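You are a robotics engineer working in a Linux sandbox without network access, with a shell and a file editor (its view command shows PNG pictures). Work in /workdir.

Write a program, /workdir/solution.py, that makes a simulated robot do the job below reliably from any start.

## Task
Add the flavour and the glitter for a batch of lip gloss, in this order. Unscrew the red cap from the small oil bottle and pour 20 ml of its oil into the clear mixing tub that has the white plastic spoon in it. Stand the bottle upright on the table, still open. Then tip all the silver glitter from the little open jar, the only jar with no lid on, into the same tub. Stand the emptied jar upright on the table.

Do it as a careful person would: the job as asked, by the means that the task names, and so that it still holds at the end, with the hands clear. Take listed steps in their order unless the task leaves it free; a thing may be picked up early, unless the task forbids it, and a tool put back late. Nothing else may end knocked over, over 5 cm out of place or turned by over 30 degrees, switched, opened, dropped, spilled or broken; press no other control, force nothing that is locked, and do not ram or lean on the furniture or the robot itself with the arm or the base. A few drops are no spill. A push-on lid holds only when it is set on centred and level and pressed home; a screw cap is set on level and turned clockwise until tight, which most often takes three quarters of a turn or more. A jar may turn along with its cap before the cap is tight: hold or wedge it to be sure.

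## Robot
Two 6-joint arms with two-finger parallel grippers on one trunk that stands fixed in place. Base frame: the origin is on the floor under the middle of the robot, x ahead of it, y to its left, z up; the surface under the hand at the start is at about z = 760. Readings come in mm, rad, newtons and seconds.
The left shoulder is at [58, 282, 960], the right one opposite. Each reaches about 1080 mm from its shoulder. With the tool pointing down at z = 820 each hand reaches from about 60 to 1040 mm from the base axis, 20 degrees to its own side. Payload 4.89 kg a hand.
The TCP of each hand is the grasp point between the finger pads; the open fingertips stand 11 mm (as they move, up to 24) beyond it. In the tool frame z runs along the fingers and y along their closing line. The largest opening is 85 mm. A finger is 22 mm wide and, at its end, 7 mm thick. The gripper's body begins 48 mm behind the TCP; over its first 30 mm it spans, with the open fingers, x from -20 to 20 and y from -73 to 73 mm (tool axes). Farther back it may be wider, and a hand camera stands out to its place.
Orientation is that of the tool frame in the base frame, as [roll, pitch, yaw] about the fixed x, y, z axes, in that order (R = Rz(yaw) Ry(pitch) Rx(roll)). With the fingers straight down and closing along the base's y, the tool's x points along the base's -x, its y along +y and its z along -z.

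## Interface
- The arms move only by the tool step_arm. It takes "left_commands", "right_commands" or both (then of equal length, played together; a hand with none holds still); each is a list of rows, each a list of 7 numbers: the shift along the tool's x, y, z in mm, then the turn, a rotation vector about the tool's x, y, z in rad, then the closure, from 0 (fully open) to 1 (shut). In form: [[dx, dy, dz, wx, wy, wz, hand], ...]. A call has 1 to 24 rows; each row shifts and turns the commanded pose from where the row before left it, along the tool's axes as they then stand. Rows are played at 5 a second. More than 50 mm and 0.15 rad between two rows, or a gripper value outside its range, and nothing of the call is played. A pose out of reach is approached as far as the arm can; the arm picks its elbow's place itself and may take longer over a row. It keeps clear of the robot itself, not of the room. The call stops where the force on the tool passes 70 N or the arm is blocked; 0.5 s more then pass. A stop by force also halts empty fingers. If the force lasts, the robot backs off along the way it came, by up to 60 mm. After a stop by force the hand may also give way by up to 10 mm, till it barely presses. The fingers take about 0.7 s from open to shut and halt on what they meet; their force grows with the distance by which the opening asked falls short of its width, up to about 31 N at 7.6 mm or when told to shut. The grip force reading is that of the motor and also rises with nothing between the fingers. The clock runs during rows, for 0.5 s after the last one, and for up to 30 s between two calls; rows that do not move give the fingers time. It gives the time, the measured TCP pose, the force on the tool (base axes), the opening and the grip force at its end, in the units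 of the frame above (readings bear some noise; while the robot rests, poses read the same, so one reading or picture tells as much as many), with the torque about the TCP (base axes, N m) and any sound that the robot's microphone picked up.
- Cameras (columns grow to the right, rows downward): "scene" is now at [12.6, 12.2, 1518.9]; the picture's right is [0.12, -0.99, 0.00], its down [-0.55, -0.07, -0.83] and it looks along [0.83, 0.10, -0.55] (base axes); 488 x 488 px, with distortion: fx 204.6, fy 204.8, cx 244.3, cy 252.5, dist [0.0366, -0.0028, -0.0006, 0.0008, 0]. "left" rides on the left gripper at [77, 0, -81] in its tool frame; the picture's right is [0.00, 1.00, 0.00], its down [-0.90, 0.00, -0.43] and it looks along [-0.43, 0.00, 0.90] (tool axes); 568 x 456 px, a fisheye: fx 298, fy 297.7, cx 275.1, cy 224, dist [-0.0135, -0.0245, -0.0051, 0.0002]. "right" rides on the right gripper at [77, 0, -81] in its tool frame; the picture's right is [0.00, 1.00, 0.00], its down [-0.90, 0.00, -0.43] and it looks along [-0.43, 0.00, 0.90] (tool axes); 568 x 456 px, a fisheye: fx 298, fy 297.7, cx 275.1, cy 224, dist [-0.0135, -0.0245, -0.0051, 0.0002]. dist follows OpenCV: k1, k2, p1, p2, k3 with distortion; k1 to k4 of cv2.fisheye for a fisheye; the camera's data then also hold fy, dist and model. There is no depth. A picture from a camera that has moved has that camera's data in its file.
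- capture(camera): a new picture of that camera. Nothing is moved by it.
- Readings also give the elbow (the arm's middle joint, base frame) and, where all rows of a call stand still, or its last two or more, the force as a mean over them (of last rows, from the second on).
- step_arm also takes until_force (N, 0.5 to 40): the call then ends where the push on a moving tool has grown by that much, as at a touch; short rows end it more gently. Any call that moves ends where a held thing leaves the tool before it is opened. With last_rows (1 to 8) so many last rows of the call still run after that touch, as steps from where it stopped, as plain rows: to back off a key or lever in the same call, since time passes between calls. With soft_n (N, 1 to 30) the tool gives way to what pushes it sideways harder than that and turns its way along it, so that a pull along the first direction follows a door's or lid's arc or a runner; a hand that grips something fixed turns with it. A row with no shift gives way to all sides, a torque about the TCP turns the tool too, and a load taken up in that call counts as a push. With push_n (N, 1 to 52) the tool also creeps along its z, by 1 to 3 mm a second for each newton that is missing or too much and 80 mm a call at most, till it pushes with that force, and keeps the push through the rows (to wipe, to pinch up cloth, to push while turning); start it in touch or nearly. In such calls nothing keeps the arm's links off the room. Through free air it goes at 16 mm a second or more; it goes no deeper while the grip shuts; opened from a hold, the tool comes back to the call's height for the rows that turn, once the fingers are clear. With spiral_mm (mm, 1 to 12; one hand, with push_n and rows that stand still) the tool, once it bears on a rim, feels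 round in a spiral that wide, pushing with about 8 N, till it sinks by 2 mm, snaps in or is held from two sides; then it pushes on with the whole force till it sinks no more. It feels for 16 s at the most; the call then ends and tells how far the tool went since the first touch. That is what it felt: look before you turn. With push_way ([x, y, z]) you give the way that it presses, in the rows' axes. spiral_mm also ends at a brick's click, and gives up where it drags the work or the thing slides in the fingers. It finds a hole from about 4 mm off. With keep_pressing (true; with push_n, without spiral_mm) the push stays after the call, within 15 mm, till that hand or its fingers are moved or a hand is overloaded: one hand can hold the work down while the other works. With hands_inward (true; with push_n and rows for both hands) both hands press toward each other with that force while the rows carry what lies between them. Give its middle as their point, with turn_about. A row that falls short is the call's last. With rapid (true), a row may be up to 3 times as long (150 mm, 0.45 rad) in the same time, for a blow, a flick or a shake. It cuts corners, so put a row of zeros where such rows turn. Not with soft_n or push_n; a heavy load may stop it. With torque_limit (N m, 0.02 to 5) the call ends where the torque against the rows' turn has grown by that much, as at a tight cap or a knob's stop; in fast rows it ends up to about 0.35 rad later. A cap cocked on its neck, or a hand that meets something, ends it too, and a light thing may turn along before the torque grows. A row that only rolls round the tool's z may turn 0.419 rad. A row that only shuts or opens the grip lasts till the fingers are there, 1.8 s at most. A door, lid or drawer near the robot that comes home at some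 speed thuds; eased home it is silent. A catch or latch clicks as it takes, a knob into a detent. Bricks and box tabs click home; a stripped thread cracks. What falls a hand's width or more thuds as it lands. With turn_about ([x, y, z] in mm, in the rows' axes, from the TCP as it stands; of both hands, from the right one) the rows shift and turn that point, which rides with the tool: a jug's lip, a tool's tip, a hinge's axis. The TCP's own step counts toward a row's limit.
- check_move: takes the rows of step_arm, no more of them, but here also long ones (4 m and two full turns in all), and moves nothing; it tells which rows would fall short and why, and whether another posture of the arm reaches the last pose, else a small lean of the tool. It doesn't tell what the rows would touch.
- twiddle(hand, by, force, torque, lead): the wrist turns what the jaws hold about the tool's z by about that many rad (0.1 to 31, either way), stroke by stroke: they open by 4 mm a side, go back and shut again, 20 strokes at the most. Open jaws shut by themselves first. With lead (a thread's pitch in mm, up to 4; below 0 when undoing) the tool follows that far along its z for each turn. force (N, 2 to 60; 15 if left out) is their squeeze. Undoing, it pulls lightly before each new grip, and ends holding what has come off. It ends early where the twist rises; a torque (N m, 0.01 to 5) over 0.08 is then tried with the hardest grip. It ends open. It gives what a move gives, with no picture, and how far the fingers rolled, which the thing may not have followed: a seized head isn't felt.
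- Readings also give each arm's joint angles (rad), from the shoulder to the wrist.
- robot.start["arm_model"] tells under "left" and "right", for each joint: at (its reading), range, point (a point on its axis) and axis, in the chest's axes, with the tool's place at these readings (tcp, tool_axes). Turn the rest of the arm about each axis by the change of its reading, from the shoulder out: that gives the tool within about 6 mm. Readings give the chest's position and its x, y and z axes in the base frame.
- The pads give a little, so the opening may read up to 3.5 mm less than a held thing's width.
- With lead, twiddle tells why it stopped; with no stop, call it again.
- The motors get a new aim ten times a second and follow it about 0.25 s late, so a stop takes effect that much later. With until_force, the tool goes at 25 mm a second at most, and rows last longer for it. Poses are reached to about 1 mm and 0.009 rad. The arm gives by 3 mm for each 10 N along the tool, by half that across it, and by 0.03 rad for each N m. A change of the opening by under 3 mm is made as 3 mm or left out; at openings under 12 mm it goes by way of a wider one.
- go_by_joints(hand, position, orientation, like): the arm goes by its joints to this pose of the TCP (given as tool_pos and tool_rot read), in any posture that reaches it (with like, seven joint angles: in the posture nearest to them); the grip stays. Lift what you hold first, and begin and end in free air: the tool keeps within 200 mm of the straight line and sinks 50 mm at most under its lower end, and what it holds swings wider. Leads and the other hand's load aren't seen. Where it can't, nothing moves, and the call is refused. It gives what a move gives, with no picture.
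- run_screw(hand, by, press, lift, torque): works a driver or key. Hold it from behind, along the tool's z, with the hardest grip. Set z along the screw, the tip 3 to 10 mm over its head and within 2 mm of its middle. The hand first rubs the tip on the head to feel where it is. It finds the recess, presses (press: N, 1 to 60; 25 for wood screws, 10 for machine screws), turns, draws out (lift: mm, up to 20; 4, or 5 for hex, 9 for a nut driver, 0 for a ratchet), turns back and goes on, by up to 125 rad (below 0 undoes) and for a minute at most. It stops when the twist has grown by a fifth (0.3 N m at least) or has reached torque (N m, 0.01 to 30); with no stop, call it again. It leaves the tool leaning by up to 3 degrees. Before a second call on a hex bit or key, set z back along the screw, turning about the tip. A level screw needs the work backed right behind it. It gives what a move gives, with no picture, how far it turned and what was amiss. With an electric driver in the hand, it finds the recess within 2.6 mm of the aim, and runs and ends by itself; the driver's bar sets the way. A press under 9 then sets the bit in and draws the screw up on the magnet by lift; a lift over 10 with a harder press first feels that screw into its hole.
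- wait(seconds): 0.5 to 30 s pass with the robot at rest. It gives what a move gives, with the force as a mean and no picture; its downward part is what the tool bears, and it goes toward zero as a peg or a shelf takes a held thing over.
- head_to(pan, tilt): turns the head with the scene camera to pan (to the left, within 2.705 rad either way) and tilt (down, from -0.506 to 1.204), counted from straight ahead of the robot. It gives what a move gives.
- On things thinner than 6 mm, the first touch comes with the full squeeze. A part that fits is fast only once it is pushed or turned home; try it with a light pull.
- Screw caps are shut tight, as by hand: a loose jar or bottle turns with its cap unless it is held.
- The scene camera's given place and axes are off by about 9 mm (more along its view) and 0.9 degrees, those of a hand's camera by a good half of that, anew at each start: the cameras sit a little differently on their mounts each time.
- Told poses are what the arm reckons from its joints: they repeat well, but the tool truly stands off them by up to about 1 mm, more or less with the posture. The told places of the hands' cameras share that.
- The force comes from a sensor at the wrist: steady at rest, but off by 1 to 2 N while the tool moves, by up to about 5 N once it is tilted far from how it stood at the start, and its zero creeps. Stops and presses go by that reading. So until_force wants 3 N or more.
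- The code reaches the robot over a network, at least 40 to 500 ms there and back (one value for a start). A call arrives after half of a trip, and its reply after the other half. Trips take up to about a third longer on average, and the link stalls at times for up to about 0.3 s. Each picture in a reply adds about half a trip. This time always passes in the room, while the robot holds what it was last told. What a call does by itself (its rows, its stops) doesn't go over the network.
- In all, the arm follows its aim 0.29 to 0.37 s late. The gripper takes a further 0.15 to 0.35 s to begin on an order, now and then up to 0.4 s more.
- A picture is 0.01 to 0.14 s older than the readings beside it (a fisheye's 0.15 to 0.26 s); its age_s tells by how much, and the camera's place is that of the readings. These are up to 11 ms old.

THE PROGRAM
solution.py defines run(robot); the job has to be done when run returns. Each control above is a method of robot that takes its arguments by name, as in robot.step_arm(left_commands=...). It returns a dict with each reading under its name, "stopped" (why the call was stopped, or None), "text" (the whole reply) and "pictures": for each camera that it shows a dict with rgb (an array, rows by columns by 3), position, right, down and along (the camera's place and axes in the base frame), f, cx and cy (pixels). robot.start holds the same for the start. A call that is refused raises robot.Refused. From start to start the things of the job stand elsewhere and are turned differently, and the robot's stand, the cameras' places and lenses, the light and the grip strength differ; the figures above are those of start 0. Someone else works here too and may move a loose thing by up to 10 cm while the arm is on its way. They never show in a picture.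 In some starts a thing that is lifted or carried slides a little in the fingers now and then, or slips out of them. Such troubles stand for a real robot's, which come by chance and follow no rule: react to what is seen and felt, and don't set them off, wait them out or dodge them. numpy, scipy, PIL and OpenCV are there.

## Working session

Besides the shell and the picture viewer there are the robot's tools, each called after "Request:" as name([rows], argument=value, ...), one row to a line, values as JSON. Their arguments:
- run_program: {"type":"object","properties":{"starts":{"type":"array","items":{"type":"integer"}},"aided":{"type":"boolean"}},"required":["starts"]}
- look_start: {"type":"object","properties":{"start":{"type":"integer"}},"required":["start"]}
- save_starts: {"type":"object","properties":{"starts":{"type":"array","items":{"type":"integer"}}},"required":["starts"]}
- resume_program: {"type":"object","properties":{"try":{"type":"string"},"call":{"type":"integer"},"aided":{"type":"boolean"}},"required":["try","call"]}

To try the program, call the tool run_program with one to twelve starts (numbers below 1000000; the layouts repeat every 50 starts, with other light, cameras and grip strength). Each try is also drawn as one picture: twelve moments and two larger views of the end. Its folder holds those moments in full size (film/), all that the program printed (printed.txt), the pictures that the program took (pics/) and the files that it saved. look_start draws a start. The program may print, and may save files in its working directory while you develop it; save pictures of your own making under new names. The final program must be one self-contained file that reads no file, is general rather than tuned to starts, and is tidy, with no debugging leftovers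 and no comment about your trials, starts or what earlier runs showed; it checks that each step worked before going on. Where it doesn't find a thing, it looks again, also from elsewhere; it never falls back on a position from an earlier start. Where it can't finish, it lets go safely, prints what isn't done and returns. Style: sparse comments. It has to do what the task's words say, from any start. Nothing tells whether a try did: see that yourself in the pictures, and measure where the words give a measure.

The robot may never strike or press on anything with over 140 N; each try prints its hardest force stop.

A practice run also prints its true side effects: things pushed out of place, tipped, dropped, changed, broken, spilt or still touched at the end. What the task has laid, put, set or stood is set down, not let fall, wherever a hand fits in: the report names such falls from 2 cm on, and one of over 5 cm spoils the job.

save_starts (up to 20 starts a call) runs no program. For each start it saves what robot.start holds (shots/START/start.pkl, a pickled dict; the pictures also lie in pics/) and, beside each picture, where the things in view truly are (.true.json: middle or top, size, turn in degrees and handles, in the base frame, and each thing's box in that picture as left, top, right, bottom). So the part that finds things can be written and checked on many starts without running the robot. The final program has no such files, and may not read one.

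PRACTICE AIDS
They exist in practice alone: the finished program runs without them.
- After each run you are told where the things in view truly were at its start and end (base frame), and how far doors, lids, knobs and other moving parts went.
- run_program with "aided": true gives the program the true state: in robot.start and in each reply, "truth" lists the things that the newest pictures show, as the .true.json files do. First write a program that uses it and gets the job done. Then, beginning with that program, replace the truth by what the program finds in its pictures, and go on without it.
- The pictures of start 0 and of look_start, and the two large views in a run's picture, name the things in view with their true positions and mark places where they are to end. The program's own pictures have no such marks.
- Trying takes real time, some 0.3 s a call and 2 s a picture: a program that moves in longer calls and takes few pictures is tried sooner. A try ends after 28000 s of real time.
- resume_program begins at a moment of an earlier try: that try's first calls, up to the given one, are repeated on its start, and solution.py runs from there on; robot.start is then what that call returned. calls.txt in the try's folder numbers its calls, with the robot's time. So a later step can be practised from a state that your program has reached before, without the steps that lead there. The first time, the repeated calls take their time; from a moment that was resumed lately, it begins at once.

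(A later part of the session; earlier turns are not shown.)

```bash
cd /workdir && cat src/c_job.py
```

```text
# ---------------------------------------------------------------- the job

OIL_GRAMS = 20 * 0.92
# The open bottle's weight once the oil has stopped running at a tilt.
WEIGHTS = (19.5, 22.0, 28.0, 32.0, 38.2, 41.6, 45.3, 54.0)
TILTS = (110.0, 102.0, 96.0, 93.0, 89.0, 87.0, 85.0, 80.0)
EMPTYING_TILT = 141.0
POUR_PITCH = 8.0
TUB_RADIUS = 82.0
WORK_PLACE = np.array([650.0, 220.0, TABLE])
HOLDING_AZIMUTH = -25.0
CAP_GRIP_AXES = frame(HOLDING_AZIMUTH + 180, 90)
RIGHT_TOP_POSE = np.array([620.0, -280.0, 1050.0]), CAP_GRIP_AXES
HOME = {"left": np.array([560.0, 430.0, 1050.0]), "right": np.array([560.0, -430.0, 1050.0])}


class Thing:
    """Something round that stands on its foot, or is held from the side."""

    def __init__(self, name, radius, height, grip_height, grip_short, slack, pitch):
        self.name, self.radius, self.height, self.width = name, radius, height, 2 * radius - 1.5
        self.grip_height, self.grip_short, self.slack, self.pitch = grip_height, grip_short, slack, pitch
        self.foot = None
        self.foot_in_hand = self.axis_in_hand = None

    def note_hold(self, hand, foot, axis):
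        self.foot_in_hand = (foot - hand.position) @ hand.axes * [1, 0, 1]
        self.axis_in_hand = unit(axis @ hand.axes * [1, 0, 1])

    def held_pitch(self):
        return np.degrees(np.arctan2(-self.axis_in_hand[2], self.axis_in_hand[0]))

    def has_slid(self):
        short, _, below = frame(0, self.held_pitch()) @ self.foot_in_hand
        return abs(below + self.grip_height) > self.slack or abs(short - self.grip_short) > 11

    def sits_well(self):
        return abs(self.held_pitch() - self.pitch) < 7 and not self.has_slid()

    def held_at(self, hand):
        return hand.position + hand.axes @ self.foot_in_hand, hand.axes @ self.axis_in_hand

    def standing_pose(self, spot, azimuth):
        axes = frame(azimuth, self.held_pitch())
        return spot - axes @ self.foot_in_hand, axes


class Job:
    def __init__(self, robot):
        self.start = robot.start
        readings = dict(robot.start)
        self.left, self.right = Hand(robot, readings, "left"), Hand(robot, readings, "right")
        self.bottle = Thing("bottle", BOTTLE_RADIUS, BOTTLE_HEIGHT, grip_height=45, grip_short=0, slack=12, pitch=17)
        self.jar = Thing("jar", JAR_RADIUS, JAR_HEIGHT, grip_height=22, grip_short=5, slack=7, pitch=27)
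        self.capped, self.jar_tipped = True, False
        self.cap = self.tub = self.display = self.spots = None
        self.full_weight = self.weight = self.tilt = None

    # Finding things

    def look_at(self, hand, place, offset=0.0, distance=300.0, pitches=None):
        for pitch in pitches or ((50, 40, 30, 65) if hand.camera_above else (60, 50, 40, 75)):
            pose = aimed_at(place, distance, frame(hand.arm.azimuth_to(place) + offset, pitch, hand.camera_above))
            pose[0][2] = max(pose[0][2], TRAVEL_HEIGHT)
            if hand.arm.reaches([pose], hand.angles) and hand.can_go([pose]):
                hand.travel(*pose)
                break
        return hand.look()

    def search(self, hand, name, finder, near):
        """Looks at a place and around it, from changing sides, until the finder has a result."""
        for shift, offset in (((0, 0), 0), ((0, 0), 25), ((0, 0), -25), ((0, 170), 0), ((0, -170), 0),
                              ((-150, 0), 0), ((120, 0), 0)):
            found = finder(self.look_at(hand, near + [*shift, 0], offset))
            if found is not None:
                return found
        raise Trouble(f"the {name} can't be found")

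    def park(self, hand):
        hand.travel(HOME[hand.side], frame(0, 30) if hand.camera_above else frame(0, 70, False))

    def survey(self):
        views = [View(self.start["pictures"][hand.side], hand.mount) for hand in (self.left, self.right)]

        def noting(finder):
            return lambda view: views.append(view) or finder(view)

        self.display = self.search(self.left, "scale", noting(find_display), np.array([850.0, 380.0, TABLE]))
        self.tub = self.search(self.right, "mixing tub", noting(find_tub), np.array([900.0, 0.0, TABLE + 50]))
        jar = agreed(map(find_jar, views))
        self.jar.foot = self.search(self.right, "glitter jar", noting(lambda view: find_jar(view, least=0.7)),
                                    np.array([680.0, -80.0, TABLE]) if jar is None else jar)[0]
        self.park(self.right)
        self.spots = bare_spots(views)
        cap = agreed(map(find_cap, views))
        if cap is None:
            cap = self.search(self.left, "oil bottle", find_cap, WORK_PLACE)[0]
        self.calibrate(self.left, cap)
        self.left.swing_over(True, (at_height(self.left.position, TABLE + 270), self.left.axes))

    def sight_cap(self, hand, guess):
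        """Pictures of the cap with the camera all round it and then near; fewer where it gets lost."""
        top, sightings = at_height(guess, TABLE + CAP_TOP), []
        hand.travel(*aimed_at(top, 130, rolled(frame(hand.arm.azimuth_to(top), 70, False), -1.3)))
        for step in range(4):
            if step in (1, 2):
                hand.roll(1.3)
            elif step == 3:
                hand.move(*aimed_at(top, 45, hand.axes))
            view = hand.look()
            found = find_cap(view, top)
            if found is None or level_distance(found[0], top) > 40:
                break
            top = view.to_level(found[0], TABLE + CAP_TOP)
            sightings.append((view.picture, (found[0] - view.position) @ view.axes))
        return sightings

    def calibrate(self, hand, guess):
        """Finds out how the hand's camera sits from views of the red cap, and where the bottle stands."""
        for _ in range(4):
            sightings = self.sight_cap(hand, guess)
            if len(sightings) == 4:
                mount, top, miss = solve_mount(sightings)
                if miss < 3:
                    hand.mount, self.bottle.foot = mount, at_height(top, TABLE)
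                    return
            guess = self.search(hand, "oil bottle", find_cap, at_height(guess, TABLE))[0]
        raise Trouble("the red cap can't be seen clearly")

    def locate(self, thing, view):
        """Where the thing stands, near where it was last; None if the picture doesn't show it there."""
        if thing is self.jar:
            found = (find_jar(view, around(thing.foot, 150), least=0.62, full=False)
                     or find_jar(view, around(thing.foot, 40), full=False))
            return found and found[0]
        if self.capped:
            top, height = (find_cap(view, thing.foot) or [None])[0], CAP_TOP
        else:
            top, height = find_collar(view, thing.foot), COLLAR_TOP
        return None if top is None else at_height(view.to_level(top, thing.foot[2] + height), thing.foot[2])

    def scale_middle(self):
        middle, azimuth = self.display
        return middle + DISPLAY_TO_MIDDLE * heading(azimuth)

    def obstacles(self, but=None):
        found = [(at_height(self.tub, TABLE + SPOON_TOP), TUB_RADIUS + 12), (self.scale_middle(), 135.0)]
        found += [(thing.foot + (thing.height + 3) * UP, thing.radius) for thing in (self.bottle, self.jar)
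                  if thing is not but and thing not in (self.left.held, self.right.held)]
        return found + ([] if self.cap is None else [(self.cap, CAP_RADIUS)])

    def spots_near(self, place):
        return self.spots[np.argsort(np.linalg.norm(self.spots - place, axis=1))]

    def roomy_place(self, near):
        return self.spots_near(near)[:1500].mean(0)

    def free_spot(self, wish, fits, but=None):
        """The bare place nearest to the wish that leaves room to work and passes the test."""
        spots = self.spots_near(wish)
        for room in (120.0, 60.0):
            free = np.all([np.linalg.norm(spots[:, :2] - top[:2], axis=1) > min(radius, 90) + room
                           for top, radius in self.obstacles(but)], 0)
            for spot in spots[free][:1500:5]:
                if fits(spot):
                    return spot
        raise Trouble("there is no free place on the table")

    # Taking and standing things

    def grasp_poses(self, thing, foot, axes, axis=UP):
        grip = foot + thing.grip_height * axis - thing.grip_short * unit(axes[:, 2] - (axes[:, 2] @ axis) * axis)
        return [aimed_at(grip, back, axes) for back in (140, 95, 50, 25, 0)]

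    def grasp_gap(self, hand, thing, foot, axes, axis=UP):
        """The room that the open hand has on its way to the thing; very low where the arm can't go there."""
        poses = self.grasp_poses(thing, foot, axes, axis)
        gap = clearance(poses, hand_balls(85), self.obstacles(but=thing))
        posture = SIDE_POSTURE if hand.camera_above else TOP_POSTURE
        return gap if gap < -5 or hand.arm.reaches(poses[::4], posture) and hand.can_go(poses[::2]) else -1000.0

    def roomy_axes(self, hand, thing, foot, choices, axis=UP):
        """The first of the choices that leaves the hand room, or else the roomiest."""
        best, best_gap = None, -5.0
        for axes in choices:
            gap = self.grasp_gap(hand, thing, foot, axes, axis)
            if gap > 10:
                return axes
            if gap > best_gap:
                best, best_gap = axes, gap
        if best is None:
            raise Trouble(f"the hand has no way to the {thing.name}")
        return best

    def grasp_axes(self, hand, thing):
        choices = [frame(hand.arm.azimuth_to(thing.foot) + offset, thing.pitch + steeper)
                   for steeper in (0, 10, 20) for offset in (0, 15, -15, 30, -30, 45, -45)]
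        return self.roomy_axes(hand, thing, thing.foot, choices)

    def close_in(self, hand, thing, axes):
        """Goes up to the thing in stages, looking at each; backs out and gives False if it isn't where it was."""
        for stage, limit in ((0, 25), (2, 14), (4, 9)):
            pose = self.grasp_poses(thing, thing.foot, axes)[stage]
            if np.linalg.norm(pose[0] - hand.position) > 110 or stage == 0 and hand.position[2] > pose[0][2] + 30:
                hand.travel(*pose)
            else:
                hand.move(*pose, step=25)
            foot = self.locate(thing, hand.look())
            if foot is None or level_distance(foot, thing.foot) > limit:
                hand.move(self.grasp_poses(thing, thing.foot, axes)[0][0], step=25)
                if foot is None:
                    foot = self.search(hand, thing.name, lambda view: self.locate(thing, view), thing.foot)
                thing.foot = foot
                return False
            thing.foot = foot
        return True

    def grasp(self, hand, thing):
        if hand.width < 80:
            hand.grip(OPEN)
        for _ in range(5):
            axes = self.grasp_axes(hand, thing)
            if self.close_in(hand, thing, axes):
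                hand.grip(SHUT)
                if abs(hand.width - thing.width) < 4:
                    hand.held = thing
                    thing.note_hold(hand, thing.foot, UP)
                    return
                hand.grip(OPEN)
                hand.move(hand.position - 140 * axes[:, 2], step=25)
        raise Trouble(f"the {thing.name} can't be gripped")

    def take(self, hand, thing):
        """Picks the thing up from the side; where it sits badly in the fingers, stands it down and grips it anew."""
        if hand.held is None and thing is self.jar and self.jar_tipped:
            self.recover_jar(hand)
        for _ in range(6):
            if hand.held is None:
                self.grasp(hand, thing)
            at_its_place = np.linalg.norm(thing.held_at(hand)[0] - thing.foot) < 10
            if at_its_place:
                hand.move(hand.position + 30 * UP, step=8)
            self.check_hold(hand)
            if thing.sits_well():
                return
            if at_its_place and thing.has_slid():
                self.stand(hand, thing.foot, azimuth_of(hand.axes[:, 2]))
            else:
                self.stand(hand, *self.standing_place(hand))
            self.release(hand)
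        raise Trouble(f"the {thing.name} doesn't stay put in the fingers")

    def check_hold(self, hand):
        """Looks how the held thing sits in the fingers, as it may have slid; gives that picture."""
        thing, view = hand.held, hand.look()
        if thing is self.bottle and hand.width < thing.width - 5:  # caught by its neck
            thing.foot_in_hand = -COLLAR_TOP * thing.axis_in_hand
            return view
        foot, axis = thing.held_at(hand)
        if thing is self.jar:
            height, image, shape, slide, hinge = JAR_RING_TOP, view.darkness(), JAR_RING_SHAPE, 20, None
        else:
            height, shape = (CAP_TOP, CAP_SHAPE) if self.capped else (COLLAR_TOP, COLLAR_SHAPE)
            image, slide, hinge = view.redness(), 32, None if self.capped else hand.axes[:, 1]
        found = fit_held(view, image, foot + height * axis, shape, axis, hand.axes, slide, hinge)
        if found is not None:
            top, axis = found
            thing.note_hold(hand, top - height * axis, axis)
        return view

    def standing_place(self, hand):
        """A free spot in the front of the table for the held thing, and the azimuth to come from."""
        thing = hand.held

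        def fits(spot):
            return self.grasp_gap(hand, thing, spot, frame(hand.arm.azimuth_to(spot), thing.pitch)) > 10

        spot = self.free_spot(self.roomy_place(thing.foot) if thing is self.jar else WORK_PLACE + [0, 60, 0], fits)
        return spot, hand.arm.azimuth_to(spot)

    def touch_down(self, hand, level, lowest):
        """Lowers the hand until what it holds bears on something, which should be about when it is at the level."""
        for _ in range(2):
            if not hand.move(at_height(hand.position, lowest), step=2.5, until_force=3.5):
                raise Trouble("nothing is felt where the table should be")
            if hand.position[2] < level + 4:
                break

    def hover(self, hand, spot, azimuth):
        hand.travel(*hand.held.standing_pose(spot + 50 * UP, azimuth))
        return self.check_hold(hand)

    def stand(self, hand, spot, azimuth):
        thing = hand.held
        if level_distance(thing.held_at(hand)[0], spot) > 15:
            self.hover(hand, spot, azimuth)
        position, axes = thing.standing_pose(spot, azimuth)
        hand.move(at_height(position, min(position[2] + 25, hand.position[2])), axes, step=15)
        self.touch_down(hand, position[2], spot[2] + thing.grip_height - 25)
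        thing.foot = at_height(thing.held_at(hand)[0], spot[2])
        thing.note_hold(hand, thing.foot, UP)

    def release(self, hand):
        """Lets go, backs off and sees that the thing stands; gives that picture."""
        thing, hand.held = hand.held, None
        hand.grip(OPEN)
        hand.move(hand.position - 140 * hand.axes[:, 2], step=30)
        view = hand.look()
        foot = self.locate(thing, view)
        if foot is None:
            back = hand.position, hand.axes
            foot = self.search(hand, f"{thing.name}, upright,", lambda other: self.locate(thing, other), thing.foot)
            hand.travel(*back)
        thing.foot = foot
        return view

    # The emptied jar after a fall

    def sight_fallen_jar(self, hand, near):
        views = []

        def finder(view):
            views.append(view)
            found = find_fallen_jar(views[-3:], around(near, 50 * len(views)), 2.5) if len(views) > 2 else None
            if found is not None:
                above = self.look_at(hand, found[0], 0, 60.0, (50, 40) if hand.camera_above else (90, 75))
                found = find_fallen_jar(views[-3:] + [above], around(found[0], 25), 1.0)
            return found

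        hand.move(at_height(hand.position, max(hand.position[2], TRAVEL_HEIGHT)))
        hand.grip(OPEN)
        return self.search(hand, "fallen jar", finder, near)

    def hang_over(self, hand, place):
        hand.follow(hand.route(at_height(place, TRAVEL_HEIGHT), frame(hand.arm.azimuth_to(place), 90, False)), step=25)

    def turn_jar(self, hand, ring, mouth):
        """Gives the jar a quarter turn: from its mouth onto its side, or from its side onto its foot."""
        jar = self.jar

        def axes_at(foot, lying, azimuths, axis=UP):
            choices = [frame(azimuth, jar.pitch + 90 * lying) for azimuth in azimuths]
            return self.roomy_axes(hand, jar, foot, choices, axis)

        hand.swing_over(False, RIGHT_TOP_POSE)
        self.hang_over(hand, ring)
        lying, sideways = mouth[2] == 0, hand.arm.azimuth_to(ring) + np.array([75, 90, 110, -100])
        foot, axis = (at_height(ring - 26 * mouth, TABLE + JAR_RADIUS), mouth) if lying else (jar.foot, UP)
        axes = axes_at(foot, lying, azimuth_of(mouth) + np.array([0, 8, -8, 16, -16]) if lying else sideways, axis)
        spot = self.free_spot(self.roomy_place(ring), lambda spot: True, but=jar)
        turned = axes_at(spot, not lying, sideways)
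        poses = self.grasp_poses(jar, foot - 2 * axes[:, 2], axes, axis)
        hand.follow(hand.route(*poses[0]) + poses[1:], step=25)
        hand.grip(SHUT)
        if abs(hand.width - jar.width) < 4:
            hand.move(at_height(hand.position, TRAVEL_HEIGHT), step=25)
            self.hang_over(hand, spot)
            hand.follow([(hand.position, turned), (spot + 50 * UP, turned)], step=25)
            self.touch_down(hand, TABLE + 27, TABLE + 10)
            jar.foot = spot
        hand.grip(OPEN)
        hand.move(at_height(hand.position, TRAVEL_HEIGHT), step=25)
        self.hang_over(hand, jar.foot)

    def recover_jar(self, hand):
        """Finds the jar where the hand has lost it, and sets it upright if need be."""
        jar = self.jar
        jar.foot = at_height(hand.position, TABLE)
        self.park(self.left)
        for _ in range(6):
            ring, mouth = self.sight_fallen_jar(hand, jar.foot)
            jar.foot = at_height(ring, TABLE)
            if mouth[2] > 0:
                hand.swing_over(True, RIGHT_TOP_POSE)
                return
            self.turn_jar(hand, ring, mouth)
        raise Trouble("the jar can't be set upright")

    # The cap

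    def hold_for_opening(self):
        left, right, bottle = self.left, self.right, self.bottle
        axes = frame(HOLDING_AZIMUTH, bottle.pitch)

        def fits(spot):
            return (self.grasp_gap(left, bottle, spot, axes) > 15
                    and right.arm.reaches([(spot + 180 * UP, CAP_GRIP_AXES)], TOP_POSTURE))

        self.take(left, bottle)
        self.stand(left, self.free_spot(WORK_PLACE, fits), HOLDING_AZIMUTH)
        left.held = None
        left.grip(0.35)
        left.move(*self.grasp_poses(bottle, bottle.foot, axes)[-1], step=8)
        left.grip(SHUT)
        if abs(left.width - bottle.width) > 4:
            raise Slipped("the bottle isn't between the fingers")
        left.held = bottle

    def unscrew(self):
        right = self.right
        grip = self.bottle.foot + (CAP_TOP + 10.5) * UP
        loose, swing, rise = 0.55, 0.75, 0.7
        right.closure = loose
        right.follow([(grip + 40 * UP, CAP_GRIP_AXES), (grip + 30 * UP, rolled(CAP_GRIP_AXES, swing))])
        for stroke in range(12):
            right.move(grip + stroke * rise * UP, rolled(CAP_GRIP_AXES, swing), step=15)
            right.grip(SHUT)
            if abs(right.width - 2 * CAP_RADIUS) > 3.5:
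                raise Trouble("the fingers missed the cap")
            right.roll(-2 * swing, rise, spin=0.26)
            if stroke >= 4 and not right.move(right.position + 14 * UP, step=2.5, until_force=6):
                return
            right.grip(loose)
            right.roll(2 * swing)
        raise Trouble("the cap doesn't come off")

    def lay_cap(self):
        left, right, axes = self.left, self.right, CAP_GRIP_AXES
        holder = [(at_height(left.position - back * heading(HOLDING_AZIMUTH), TABLE + 200), 60.0)
                  for back in (0, 90, 180, 270)]

        def fits(spot):
            poses = [(spot + height * UP, axes) for height in (25, 140)]
            return (clearance(poses, hand_balls(45), self.obstacles() + holder) > 15
                    and right.arm.reaches(poses, right.angles))

        spot = self.free_spot(self.bottle.foot + 170 * heading(HOLDING_AZIMUTH - 70), fits)
        right.follow([(at_height(right.position, TABLE + 140), right.axes), (spot + 140 * UP, axes),
                      (spot + 33 * UP, axes)])
        if abs(right.width - 2 * CAP_RADIUS) > 3.5:
            raise Slipped("the cap is no longer between the fingers")
        self.touch_down(right, TABLE + 24, TABLE)
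        self.cap = spot + 15 * UP
        right.grip(0.4)

    def uncap(self):
        right = self.right
        self.hold_for_opening()
        self.calibrate(right, self.bottle.foot)
        self.bottle.note_hold(self.left, self.bottle.foot, UP)
        for _ in range(3):
            try:
                self.unscrew()
                self.lay_cap()
                break
            except Slipped:
                print("The cap slipped out of the fingers.")
                right.grip(0.4)
                right.move(at_height(right.position, TRAVEL_HEIGHT))
                if find_collar(self.left.look(), self.bottle.foot) is not None:
                    break
        else:
            raise Trouble("the cap keeps slipping")
        self.capped, right.closure = False, OPEN
        right.swing_over(True, RIGHT_TOP_POSE)

    # Pouring

    def pour_poses(self, thing, azimuth, way, short, tilts):
        """Poses that roll the held thing to the tilts, its mouth over the tub and all else just clear of it."""
        axes, axis = frame(azimuth, POUR_PITCH), thing.axis_in_hand
        mouth = thing.foot_in_hand + thing.height * axis
        body = [[*(thing.foot_in_hand + along * axis), thing.radius + 3] for along in (12, thing.height / 2)]
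        balls = np.vstack([hand_balls(thing.width), body])
        poses = []
        for tilt in np.radians(tilts):
            roll = np.arccos(np.clip((np.cos(tilt) - axis[2] * axes[2, 2]) / (axis[0] * axes[2, 0]), -1, 1))
            turned = rolled(axes, way * roll)
            position = self.tub - short * heading(azimuth) - turned @ mouth
            centres = position + balls[:, :3] @ turned.T
            outside = np.maximum(np.linalg.norm((centres - self.tub)[:, :2], axis=1) - balls[:, 3] - TUB_RADIUS, 0)
            floor = np.maximum(TABLE + SPOON_TOP + 6 - outside, TABLE + 45)
            poses.append((position + np.max(floor + balls[:, 3] - centres[:, 2]) * UP, turned))
        return poses

    def plan_pour(self, hand, tilts):
        way = 1 if hand is self.left else -1
        for short in (10, 22, 32):
            for offset in (0, 10, -10, 20, -20):
                poses = self.pour_poses(hand.held, hand.arm.azimuth_to(self.tub) + offset, way, short, tilts)
                if hand.arm.reaches(poses[:-1:4] + poses[-1:], SIDE_POSTURE):
                    return poses
        raise Trouble("the tub is out of reach")

    def watch_tub(self, watcher):
        def finder(view):
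            return find_tub(view, around(self.tub, 230))

        view = self.look_at(watcher, self.tub, 35 if watcher is self.right else -35, 250.0)
        found = finder(view)
        self.tub = self.search(watcher, "mixing tub", finder, self.tub) if found is None else found

    def come_over_tub(self, hand, thing, watcher, tilts):
        """Brings the thing over the tub, not yet running, and gives the poses for the tilts."""
        for _ in range(6):
            self.take(hand, thing)
            self.watch_tub(watcher)
            position, axes = self.plan_pour(hand, tilts)[0]
            hand.travel(position + 35 * UP, axes)
            self.check_hold(hand)
            if thing.sits_well():
                poses = self.plan_pour(hand, tilts)
                hand.follow(poses[:4], step=20)
                found = find_tub(watcher.look(), around(self.tub, 230))
                if found is not None and level_distance(found, self.tub) < 20:
                    return poses
                hand.follow(poses[3::-1])
                self.park(hand)
            self.park(watcher)
        raise Trouble(f"the {thing.name} can't be brought safely over the tub")

    def weigh(self):
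        left, bottle = self.left, self.bottle

        def display(view):
            return find_display(view, around(self.display[0], 170), 1.0)

        def reading(view):
            found = display(view)
            found = found and find_display(view, around(found[0], 70), 0.75)
            self.display = found or self.display
            grams = found and read_grams(view, *found)
            return grams if grams and grams >= 15 else None

        self.take(left, bottle)
        middle, azimuth = self.display
        left.travel(at_height(middle, TRAVEL_HEIGHT) - 210 * heading(azimuth + 42), frame(azimuth - 5, bottle.pitch))
        self.display = display(left.look()) or self.search(left, "scale", display, middle)
        self.stand(left, self.scale_middle(), self.display[1] - 5)
        return reading(self.release(left)) or self.search(left, "scale's reading", reading, self.display[0])

    def pour_oil(self):
        left = self.left
        if self.full_weight is None:
            self.full_weight = self.weight = self.weigh()
        for _ in range(6):
            if self.weight is None:
                self.weight = self.weigh()
            poured = self.full_weight - self.weight
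            if poured > OIL_GRAMS - 1:
                print(f"Oil poured: {poured} g by the scale, about {poured / OIL_GRAMS * 20:.0f} ml.")
                return
            begins, ends = np.interp([self.weight, self.full_weight - OIL_GRAMS], WEIGHTS, TILTS)
            tilt = ends if self.tilt is None else self.tilt + ends - begins
            tilts = np.r_[10, 25, 40, 50, np.arange(57, begins - 8, 7), np.arange(begins - 6, tilt, 1.5), tilt]
            poses = self.come_over_tub(left, self.bottle, self.right, tilts)
            self.weight, self.tilt = None, tilt
            left.follow(poses[4:])
            left.move(*poses[-1])
            left.wait(7)
            left.follow(poses[-4:3:-3] + poses[3::-1])
        raise Trouble("the oil doesn't run as it should")

    def put_down(self, hand, thing):
        if hand.held is None:
            self.take(hand, thing)
        self.stand(hand, *self.standing_place(hand))
        self.release(hand)
        self.park(hand)

    def stand_bottle(self):
        self.park(self.right)
        self.put_down(self.left, self.bottle)

    def pour_glitter(self):
        right, jar = self.right, self.jar
        tilts = np.r_[20, 35, 50, 62, np.arange(70, 95, 7), np.arange(95, EMPTYING_TILT, 3), EMPTYING_TILT]
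        for _ in range(3):
            if self.jar_tipped:
                self.take(right, jar)
            else:
                poses = self.come_over_tub(right, jar, self.left, tilts)
                right.follow(poses[4:])
                right.wait(2.5)
                self.jar_tipped = True
                right.follow(poses[-3:3:-2] + poses[3::-1])
            self.park(self.left)
            view = self.hover(right, *self.standing_place(right))
            if glitter_share(view, *jar.held_at(right)) < 0.02:
                return
            self.jar_tipped = False
        raise Trouble("glitter is left in the jar")

    def stand_jar(self):
        self.put_down(self.right, self.jar)

    def let_go(self):
        """Stands down whatever is still held and takes the hands away."""
        for hand in (self.right, self.left):
            try:
                if hand.held is not None:
                    self.stand(hand, *self.standing_place(hand))
                    hand.held = None
                    hand.grip(OPEN)
                    hand.move(hand.position - 80 * hand.axes[:, 2], step=30)
                elif hand.closure != OPEN:
                    hand.grip(0.4)
                self.park(hand)
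            except Trouble as trouble:
                print(f"While letting go: {trouble}.")


def run(robot):
    job = Job(robot)
    steps = [("find the things", job.survey), ("unscrew the cap", job.uncap), ("pour 20 ml of oil", job.pour_oil),
             ("stand the bottle on the table", job.stand_bottle), ("tip in the glitter", job.pour_glitter),
             ("stand the jar on the table", job.stand_jar)]
    slips = 0
    while steps:
        try:
            steps[0][1]()
            steps.pop(0)
        except Exception as trouble:
            slips += 1
            if isinstance(trouble, Slipped) and slips <= 8:
                print(f"Trying again: {trouble}.")
                continue
            print(f"Stopped: {trouble}. Not done: {', '.join(name for name, _ in steps)}.")
            job.let_go()
            return
    print("Done.")
```

```bash
cd /workdir && cat src/b_move.py && cat src/z_dev.py
```

```text
# ---------------------------------------------------------------- moving

# Joint angles, without the fixed third one, with the hand's camera above and below the fingers.
SIDE_POSTURE = (0.0, 0.8, 1.5, 0.4, -1.2, 0.0)
TOP_POSTURE = (0.1, 0.4, 1.5, 1.9, 1.57, 0.0)
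JOINTS = [0, 1, 3, 4, 5, 6]
OPEN, SHUT = 0.0, 1.0
TRAVEL_HEIGHT = TABLE + 170


class Trouble(Exception):
    """A step could not be done."""


class Slipped(Trouble):
    """The held thing has left the fingers, or nearly so."""


def frame(azimuth, pitch, camera_above=True):
    """Tool axes with the fingers pointing to the azimuth, by the pitch below level."""
    p = np.radians(pitch)
    z = heading(azimuth) * np.cos(p) - UP * np.sin(p)
    x = (heading(azimuth) * np.sin(p) + UP * np.cos(p)) * (1 if camera_above else -1)
    return np.column_stack([x, np.cross(z, x), z])


def rolled(axes, angle):
    return axes @ turn([0, 0, angle])


def aimed_at(target, distance, axes):
    return target - distance * axes[:, 2], axes


def hand_balls(opening):
    """Balls that cover the hand: x, y, z in the tool frame, and radius."""
    finger, tip = opening / 2 + 4, 10 - opening / 8
    side = np.array([[0, finger, tip, 12], [0, (finger + 50) / 2, -28, 16], [0, 50, -62, 22],
                     [-38, 15, -101, 22], [82, 15, -101, 23]])
    middle = [[0, 0, -65, 24], [0, 0, -110, 39], [0, 0, -160, 42], [0, 0, -210, 45], [0, 0, -270, 62]]
    return np.vstack([side, side * [1, -1, 1, 1], middle])


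def clearance(poses, balls, obstacles):
    """The least gap between the balls at these poses and upright cylinders (middle of the top, radius)."""
    centres = np.array([position + balls[:, :3] @ axes.T for position, axes in poses])
    gaps = [np.maximum(np.hypot(centres[..., 0] - top[0], centres[..., 1] - top[1]) - radius,
                       centres[..., 2] - top[2]) - balls[:, 3] for top, radius in obstacles]
    return float(np.min(gaps))


class Arm:
    """The kinematics of one arm."""

    def __init__(self, model, chest):
        self.rest = np.array(model["at"])[JOINTS]
        self.limits = np.array(model["range"])[JOINTS] + [0.06, -0.06]
        self.points = np.array(model["point"])[JOINTS] + chest
        self.axes = unit(np.array(model["axis"])[JOINTS])
        self.tcp = np.array(model["tcp"]) + chest
        self.tool_axes = turn(rotvec_of(np.array(model["tool_axes"]).T))

    def azimuth_to(self, point):
        return azimuth_of(point - self.points[0])

    def forward(self, angles):
        rotation, shift, points, axes = np.eye(3), np.zeros(3), [], []
        for point, axis, change in zip(self.points, self.axes, angles - self.rest):
            points.append(rotation @ point + shift)
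            axes.append(rotation @ axis)
            own = turn(axis * change)
            shift, rotation = shift + rotation @ (point - own @ point), rotation @ own
        return rotation @ self.tcp + shift, rotation @ self.tool_axes, np.array(points), np.array(axes)

    def solve(self, pose, angles):
        """Joint angles near the given ones that reach the pose well clear of limits and lock-ups, or None."""
        angles = np.array(angles, float)
        for _ in range(30):
            position, tool_axes, points, axes = self.forward(angles)
            error = np.r_[(pose[0] - position) / 300, rotvec_of(pose[1] @ tool_axes.T)]
            if np.linalg.norm(error) < 2e-3:
                inside = np.all((self.limits[:, 0] < angles) & (angles < self.limits[:, 1]))
                return angles if inside and angles[2] > 0.3 and abs(np.sin(angles[4])) > 0.3 else None
            jacobian = np.r_[np.cross(axes, position - points).T / 300, axes.T]
            change = jacobian.T @ np.linalg.solve(jacobian @ jacobian.T + 1e-4 * np.eye(6), error)
            angles += change * min(1, 0.5 / np.abs(change).max())
        return None

    def reaches(self, poses, angles):
        """Whether the arm can pass through the poses in the posture of these angles."""
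        bend = np.sign(angles[4])
        for pose in poses:
            angles = self.solve(pose, angles)
            if angles is None or np.sign(angles[4]) != bend:
                return False
        return True


class Hand:
    """One arm with its gripper and camera. The readings are shared with the other hand."""

    def __init__(self, robot, readings, side):
        self.robot, self.readings, self.side = robot, readings, side
        self.arm = Arm(readings["arm_model"][side], np.array(readings["chest position"]))
        self.closure = OPEN
        self.mount = np.zeros(6)
        self.held = None

    @property
    def position(self):
        return np.array(self.readings[self.side + "_tool_pos"])

    @property
    def axes(self):
        return Rotation.from_euler("xyz", self.readings[self.side + "_tool_rot"]).as_matrix()

    @property
    def angles(self):
        return np.array(self.readings[self.side + "_joint angles"])[JOINTS]

    @property
    def camera_above(self):
        return np.sin(self.angles[4]) < 0

    @property
    def width(self):
        return self.readings[self.side + "_grip_width"]

    def call(self, name, **arguments):
        try:
            reply = getattr(self.robot, name)(**arguments)
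        except self.robot.Refused as refusal:
            raise Trouble(f"the {self.side} arm refused a move: {refusal}") from None
        self.readings.update(reply)
        if self.held and self.width < 12:
            thing, self.held = self.held, None
            raise Slipped(f"the {thing.name} slipped out of the fingers")
        return reply

    def look(self):
        return View(self.robot.capture(camera=self.side)["pictures"][self.side], self.mount)

    def wait(self, seconds):
        self.call("wait", seconds=seconds)

    def commands(self, rows):
        return {self.side + "_commands": np.array(rows, float).tolist()}

    def play(self, rows, **options):
        """Plays rows; tells whether the touch asked for with until_force ended them."""
        for first in range(0, len(rows), 24):
            stopped = self.call("step_arm", **self.commands(rows[first:first + 24]), **options)["stopped"]
            if stopped and "left the tool" in stopped:
                self.wait(0.5)
                raise Slipped(f"the {self.side} hand's hold gave way")
            if stopped and "until_force" in options:
                return True
            if stopped:
                raise Trouble(f"the {self.side} arm was stopped: {stopped}")
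        return False

    def follow(self, poses, step=45.0, spin=0.14, **options):
        position, axes, rows = self.position, self.axes, []
        for goal, goal_axes in poses:
            shift, rotvec = goal - position, rotvec_of(axes.T @ goal_axes)
            count = int(max(np.linalg.norm(shift) / step, np.linalg.norm(rotvec) / spin)) + 1
            rows += [[*shift @ axes @ turn(rotvec * k / count) / count, *rotvec / count, self.closure]
                     for k in range(count)]
            position, axes = goal, goal_axes
        touched = self.play(rows, **options)
        if not touched and np.linalg.norm(self.position - position) > 15:
            raise Trouble(f"the {self.side} arm fell short of its goal")
        return touched

    def move(self, position, axes=None, **options):
        return self.follow([(position, self.axes if axes is None else axes)], **options)

    def route(self, position, axes):
        """Poses that lead up, over everything on the table, and down."""
        poses = [(position, axes)]
        if level_distance(position, self.position) > 15:
            if position[2] < TRAVEL_HEIGHT:
                poses.insert(0, (at_height(position, TRAVEL_HEIGHT), axes))
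            if self.position[2] < TRAVEL_HEIGHT - 5:
                poses.insert(0, (at_height(self.position, TRAVEL_HEIGHT), self.axes))
        return poses

    def travel(self, position, axes):
        self.follow(self.route(position, axes), step=25 if self.held else 45)

    def can_go(self, poses):
        """Whether the arm can travel to the first pose and on through the others without meeting the robot."""
        path = [(self.position, self.axes), *self.route(*poses[0]), *poses[1:]]
        rows = [[*(goal - position) @ axes, *rotvec_of(axes.T @ goal_axes), self.closure]
                for (position, axes), (goal, goal_axes) in zip(path, path[1:])]
        try:
            return "fall short" not in self.robot.check_move(**self.commands(rows))["text"]
        except self.robot.Refused:
            return False

    def roll(self, angle, rise=0.0, spin=0.4):
        """Rolls round the tool's z and draws back along it by the rise."""
        count = int(abs(angle) / spin) + 1
        self.play([[0, 0, -rise / count, 0, 0, angle / count, self.closure]] * count)

    def grip(self, closure):
        self.closure = closure
        self.play([[0, 0, 0, 0, 0, 0, closure]])

    def swing_over(self, camera_above, top_pose):
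        """Swings the wrist over in free air, so that the camera is above the fingers, or below as in the top pose."""
        if self.camera_above == camera_above:
            return
        outward = 1 if self.side == "left" else -1
        for x, y, azimuth in ((560, 550, 20), (660, 430, 40), (660, 330, 20), (560, 330, 40)):
            side_pose = np.array([x, outward * y, 1020.0]), frame(-outward * azimuth, 25)
            start, goal = (top_pose, side_pose) if camera_above else (side_pose, top_pose)
            self.travel(*start)
            like = np.insert(self.arm.solve(goal, SIDE_POSTURE if camera_above else TOP_POSTURE), 2, 0)
            with suppress(Trouble):
                self.call("go_by_joints", hand=self.side, position=goal[0].tolist(), like=like.tolist(),
                          orientation=Rotation.from_matrix(goal[1]).as_euler("xyz").tolist())
            if self.camera_above == camera_above:
                self.move(np.array([660, outward * 330, 1020.0]),
                          frame(-outward * 25, 25) if camera_above else top_pose[1])
                return
        raise Trouble(f"the {self.side} arm can't change its posture")


import pickle as _pk, traceback as _tb, time as _tm
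_final_run = run
class _Spy:
    def __init__(s, robot):
        s._r, s.start, s.Refused, s._log, s._meta = robot, robot.start, robot.Refused, open('log.txt', 'w'), []
    def __getattr__(s, name):
        def f(**k):
            where = '>'.join(x.name for x in _tb.extract_stack()[:-1] if x.name not in ('run', 'call', 'play', 'follow', '<module>', '<lambda>', 'look'))
            where = where[max(where.find(x) for x in ('survey', 'uncap', 'pour_oil', 'stand_bottle', 'pour_glitter', 'stand_jar', 'let_go')):]
            r = getattr(s._r, name)(**k)
            if name == 'capture':
                h = k['camera']; job = _JOB[0]; hand = getattr(job, h, None); p = r['pictures'][h]
                s._meta.append(dict(where=where, cam=h, pic={a: b for a, b in p.items() if a != 'rgb'}, truth=r.get('truth'), mount=hand and hand.mount.copy(), pos=hand and hand.position, axes=hand and hand.axes))
                _pk.dump(s._meta, open('meta.pkl', 'wb'))
                t = {x['name'][:4]: (x.get('centre'), x.get('tilt')) for x in r.get('truth') or [] if x['name'][:4] in ('cher', 'glit', 'mixi')}
                print(f"  PIC {len(s._meta)} {h} {where} {t}", file=s._log, flush=True)
            elif name != 'check_move':
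                h = k.get('hand') or ('right' if 'right_commands' in k else 'left')
                extra = ''
                for hand in (_JOB[0].left, _JOB[0].right):
                    for x in (r.get('truth') or []) if hand.held else []:
                        if x['name'][:4] == {'bottle': 'cher', 'jar': 'glit'}[hand.held.name] and abs(x['centre'][1]) < 560:
                            ax = Rotation.from_euler('xyz', r[hand.side + '_tool_rot']).as_matrix()
                            extra += f" IN{((np.array(x['centre']) - r[hand.side + '_tool_pos']) @ ax).round().astype(int)}t{x['tilt']}"
                print(f"{r['time']:.1f}{extra} {h[0]} {where} n{len(k.get(h + '_commands', []))} {r[h + '_tool_pos']} w{r[h + '_grip_width']} F{r[h + '_force']} {(r['stopped'] or '')[:110]}", file=s._log, flush=True)
            return r
        return f
_JOB = []
def _trace(owner, name):
    f = owner[name] if isinstance(owner, dict) else getattr(owner, name)
    def g(*a, **k):
        r = f(*a, **k); print('     =', name, r, file=_SPY[0]._log, flush=True); return r
    owner.__setitem__(name, g) if isinstance(owner, dict) else setattr(owner, name, g)
_SPY = []
def run(robot):
    np.set_printoptions(precision=3, suppress=True, linewidth=200)
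    init = Job.__init__
    def spy_init(s, r): init(s, r); _JOB.append(s)
    Job.__init__ = spy_init
    _SPY.append(_Spy(robot))
    for n in ('find_cap', 'find_collar', 'find_jar', 'find_fallen_jar', 'fit_held', 'find_tub', 'find_display', 'read_grams', 'glitter_share', 'solve_mount'): _trace(globals(), n)
    _final_run(_SPY[0])
    j = _JOB[0]
    print('t', j.left.readings['time'], 'weights', j.full_weight, j.weight, 'tilt', j.tilt)
```

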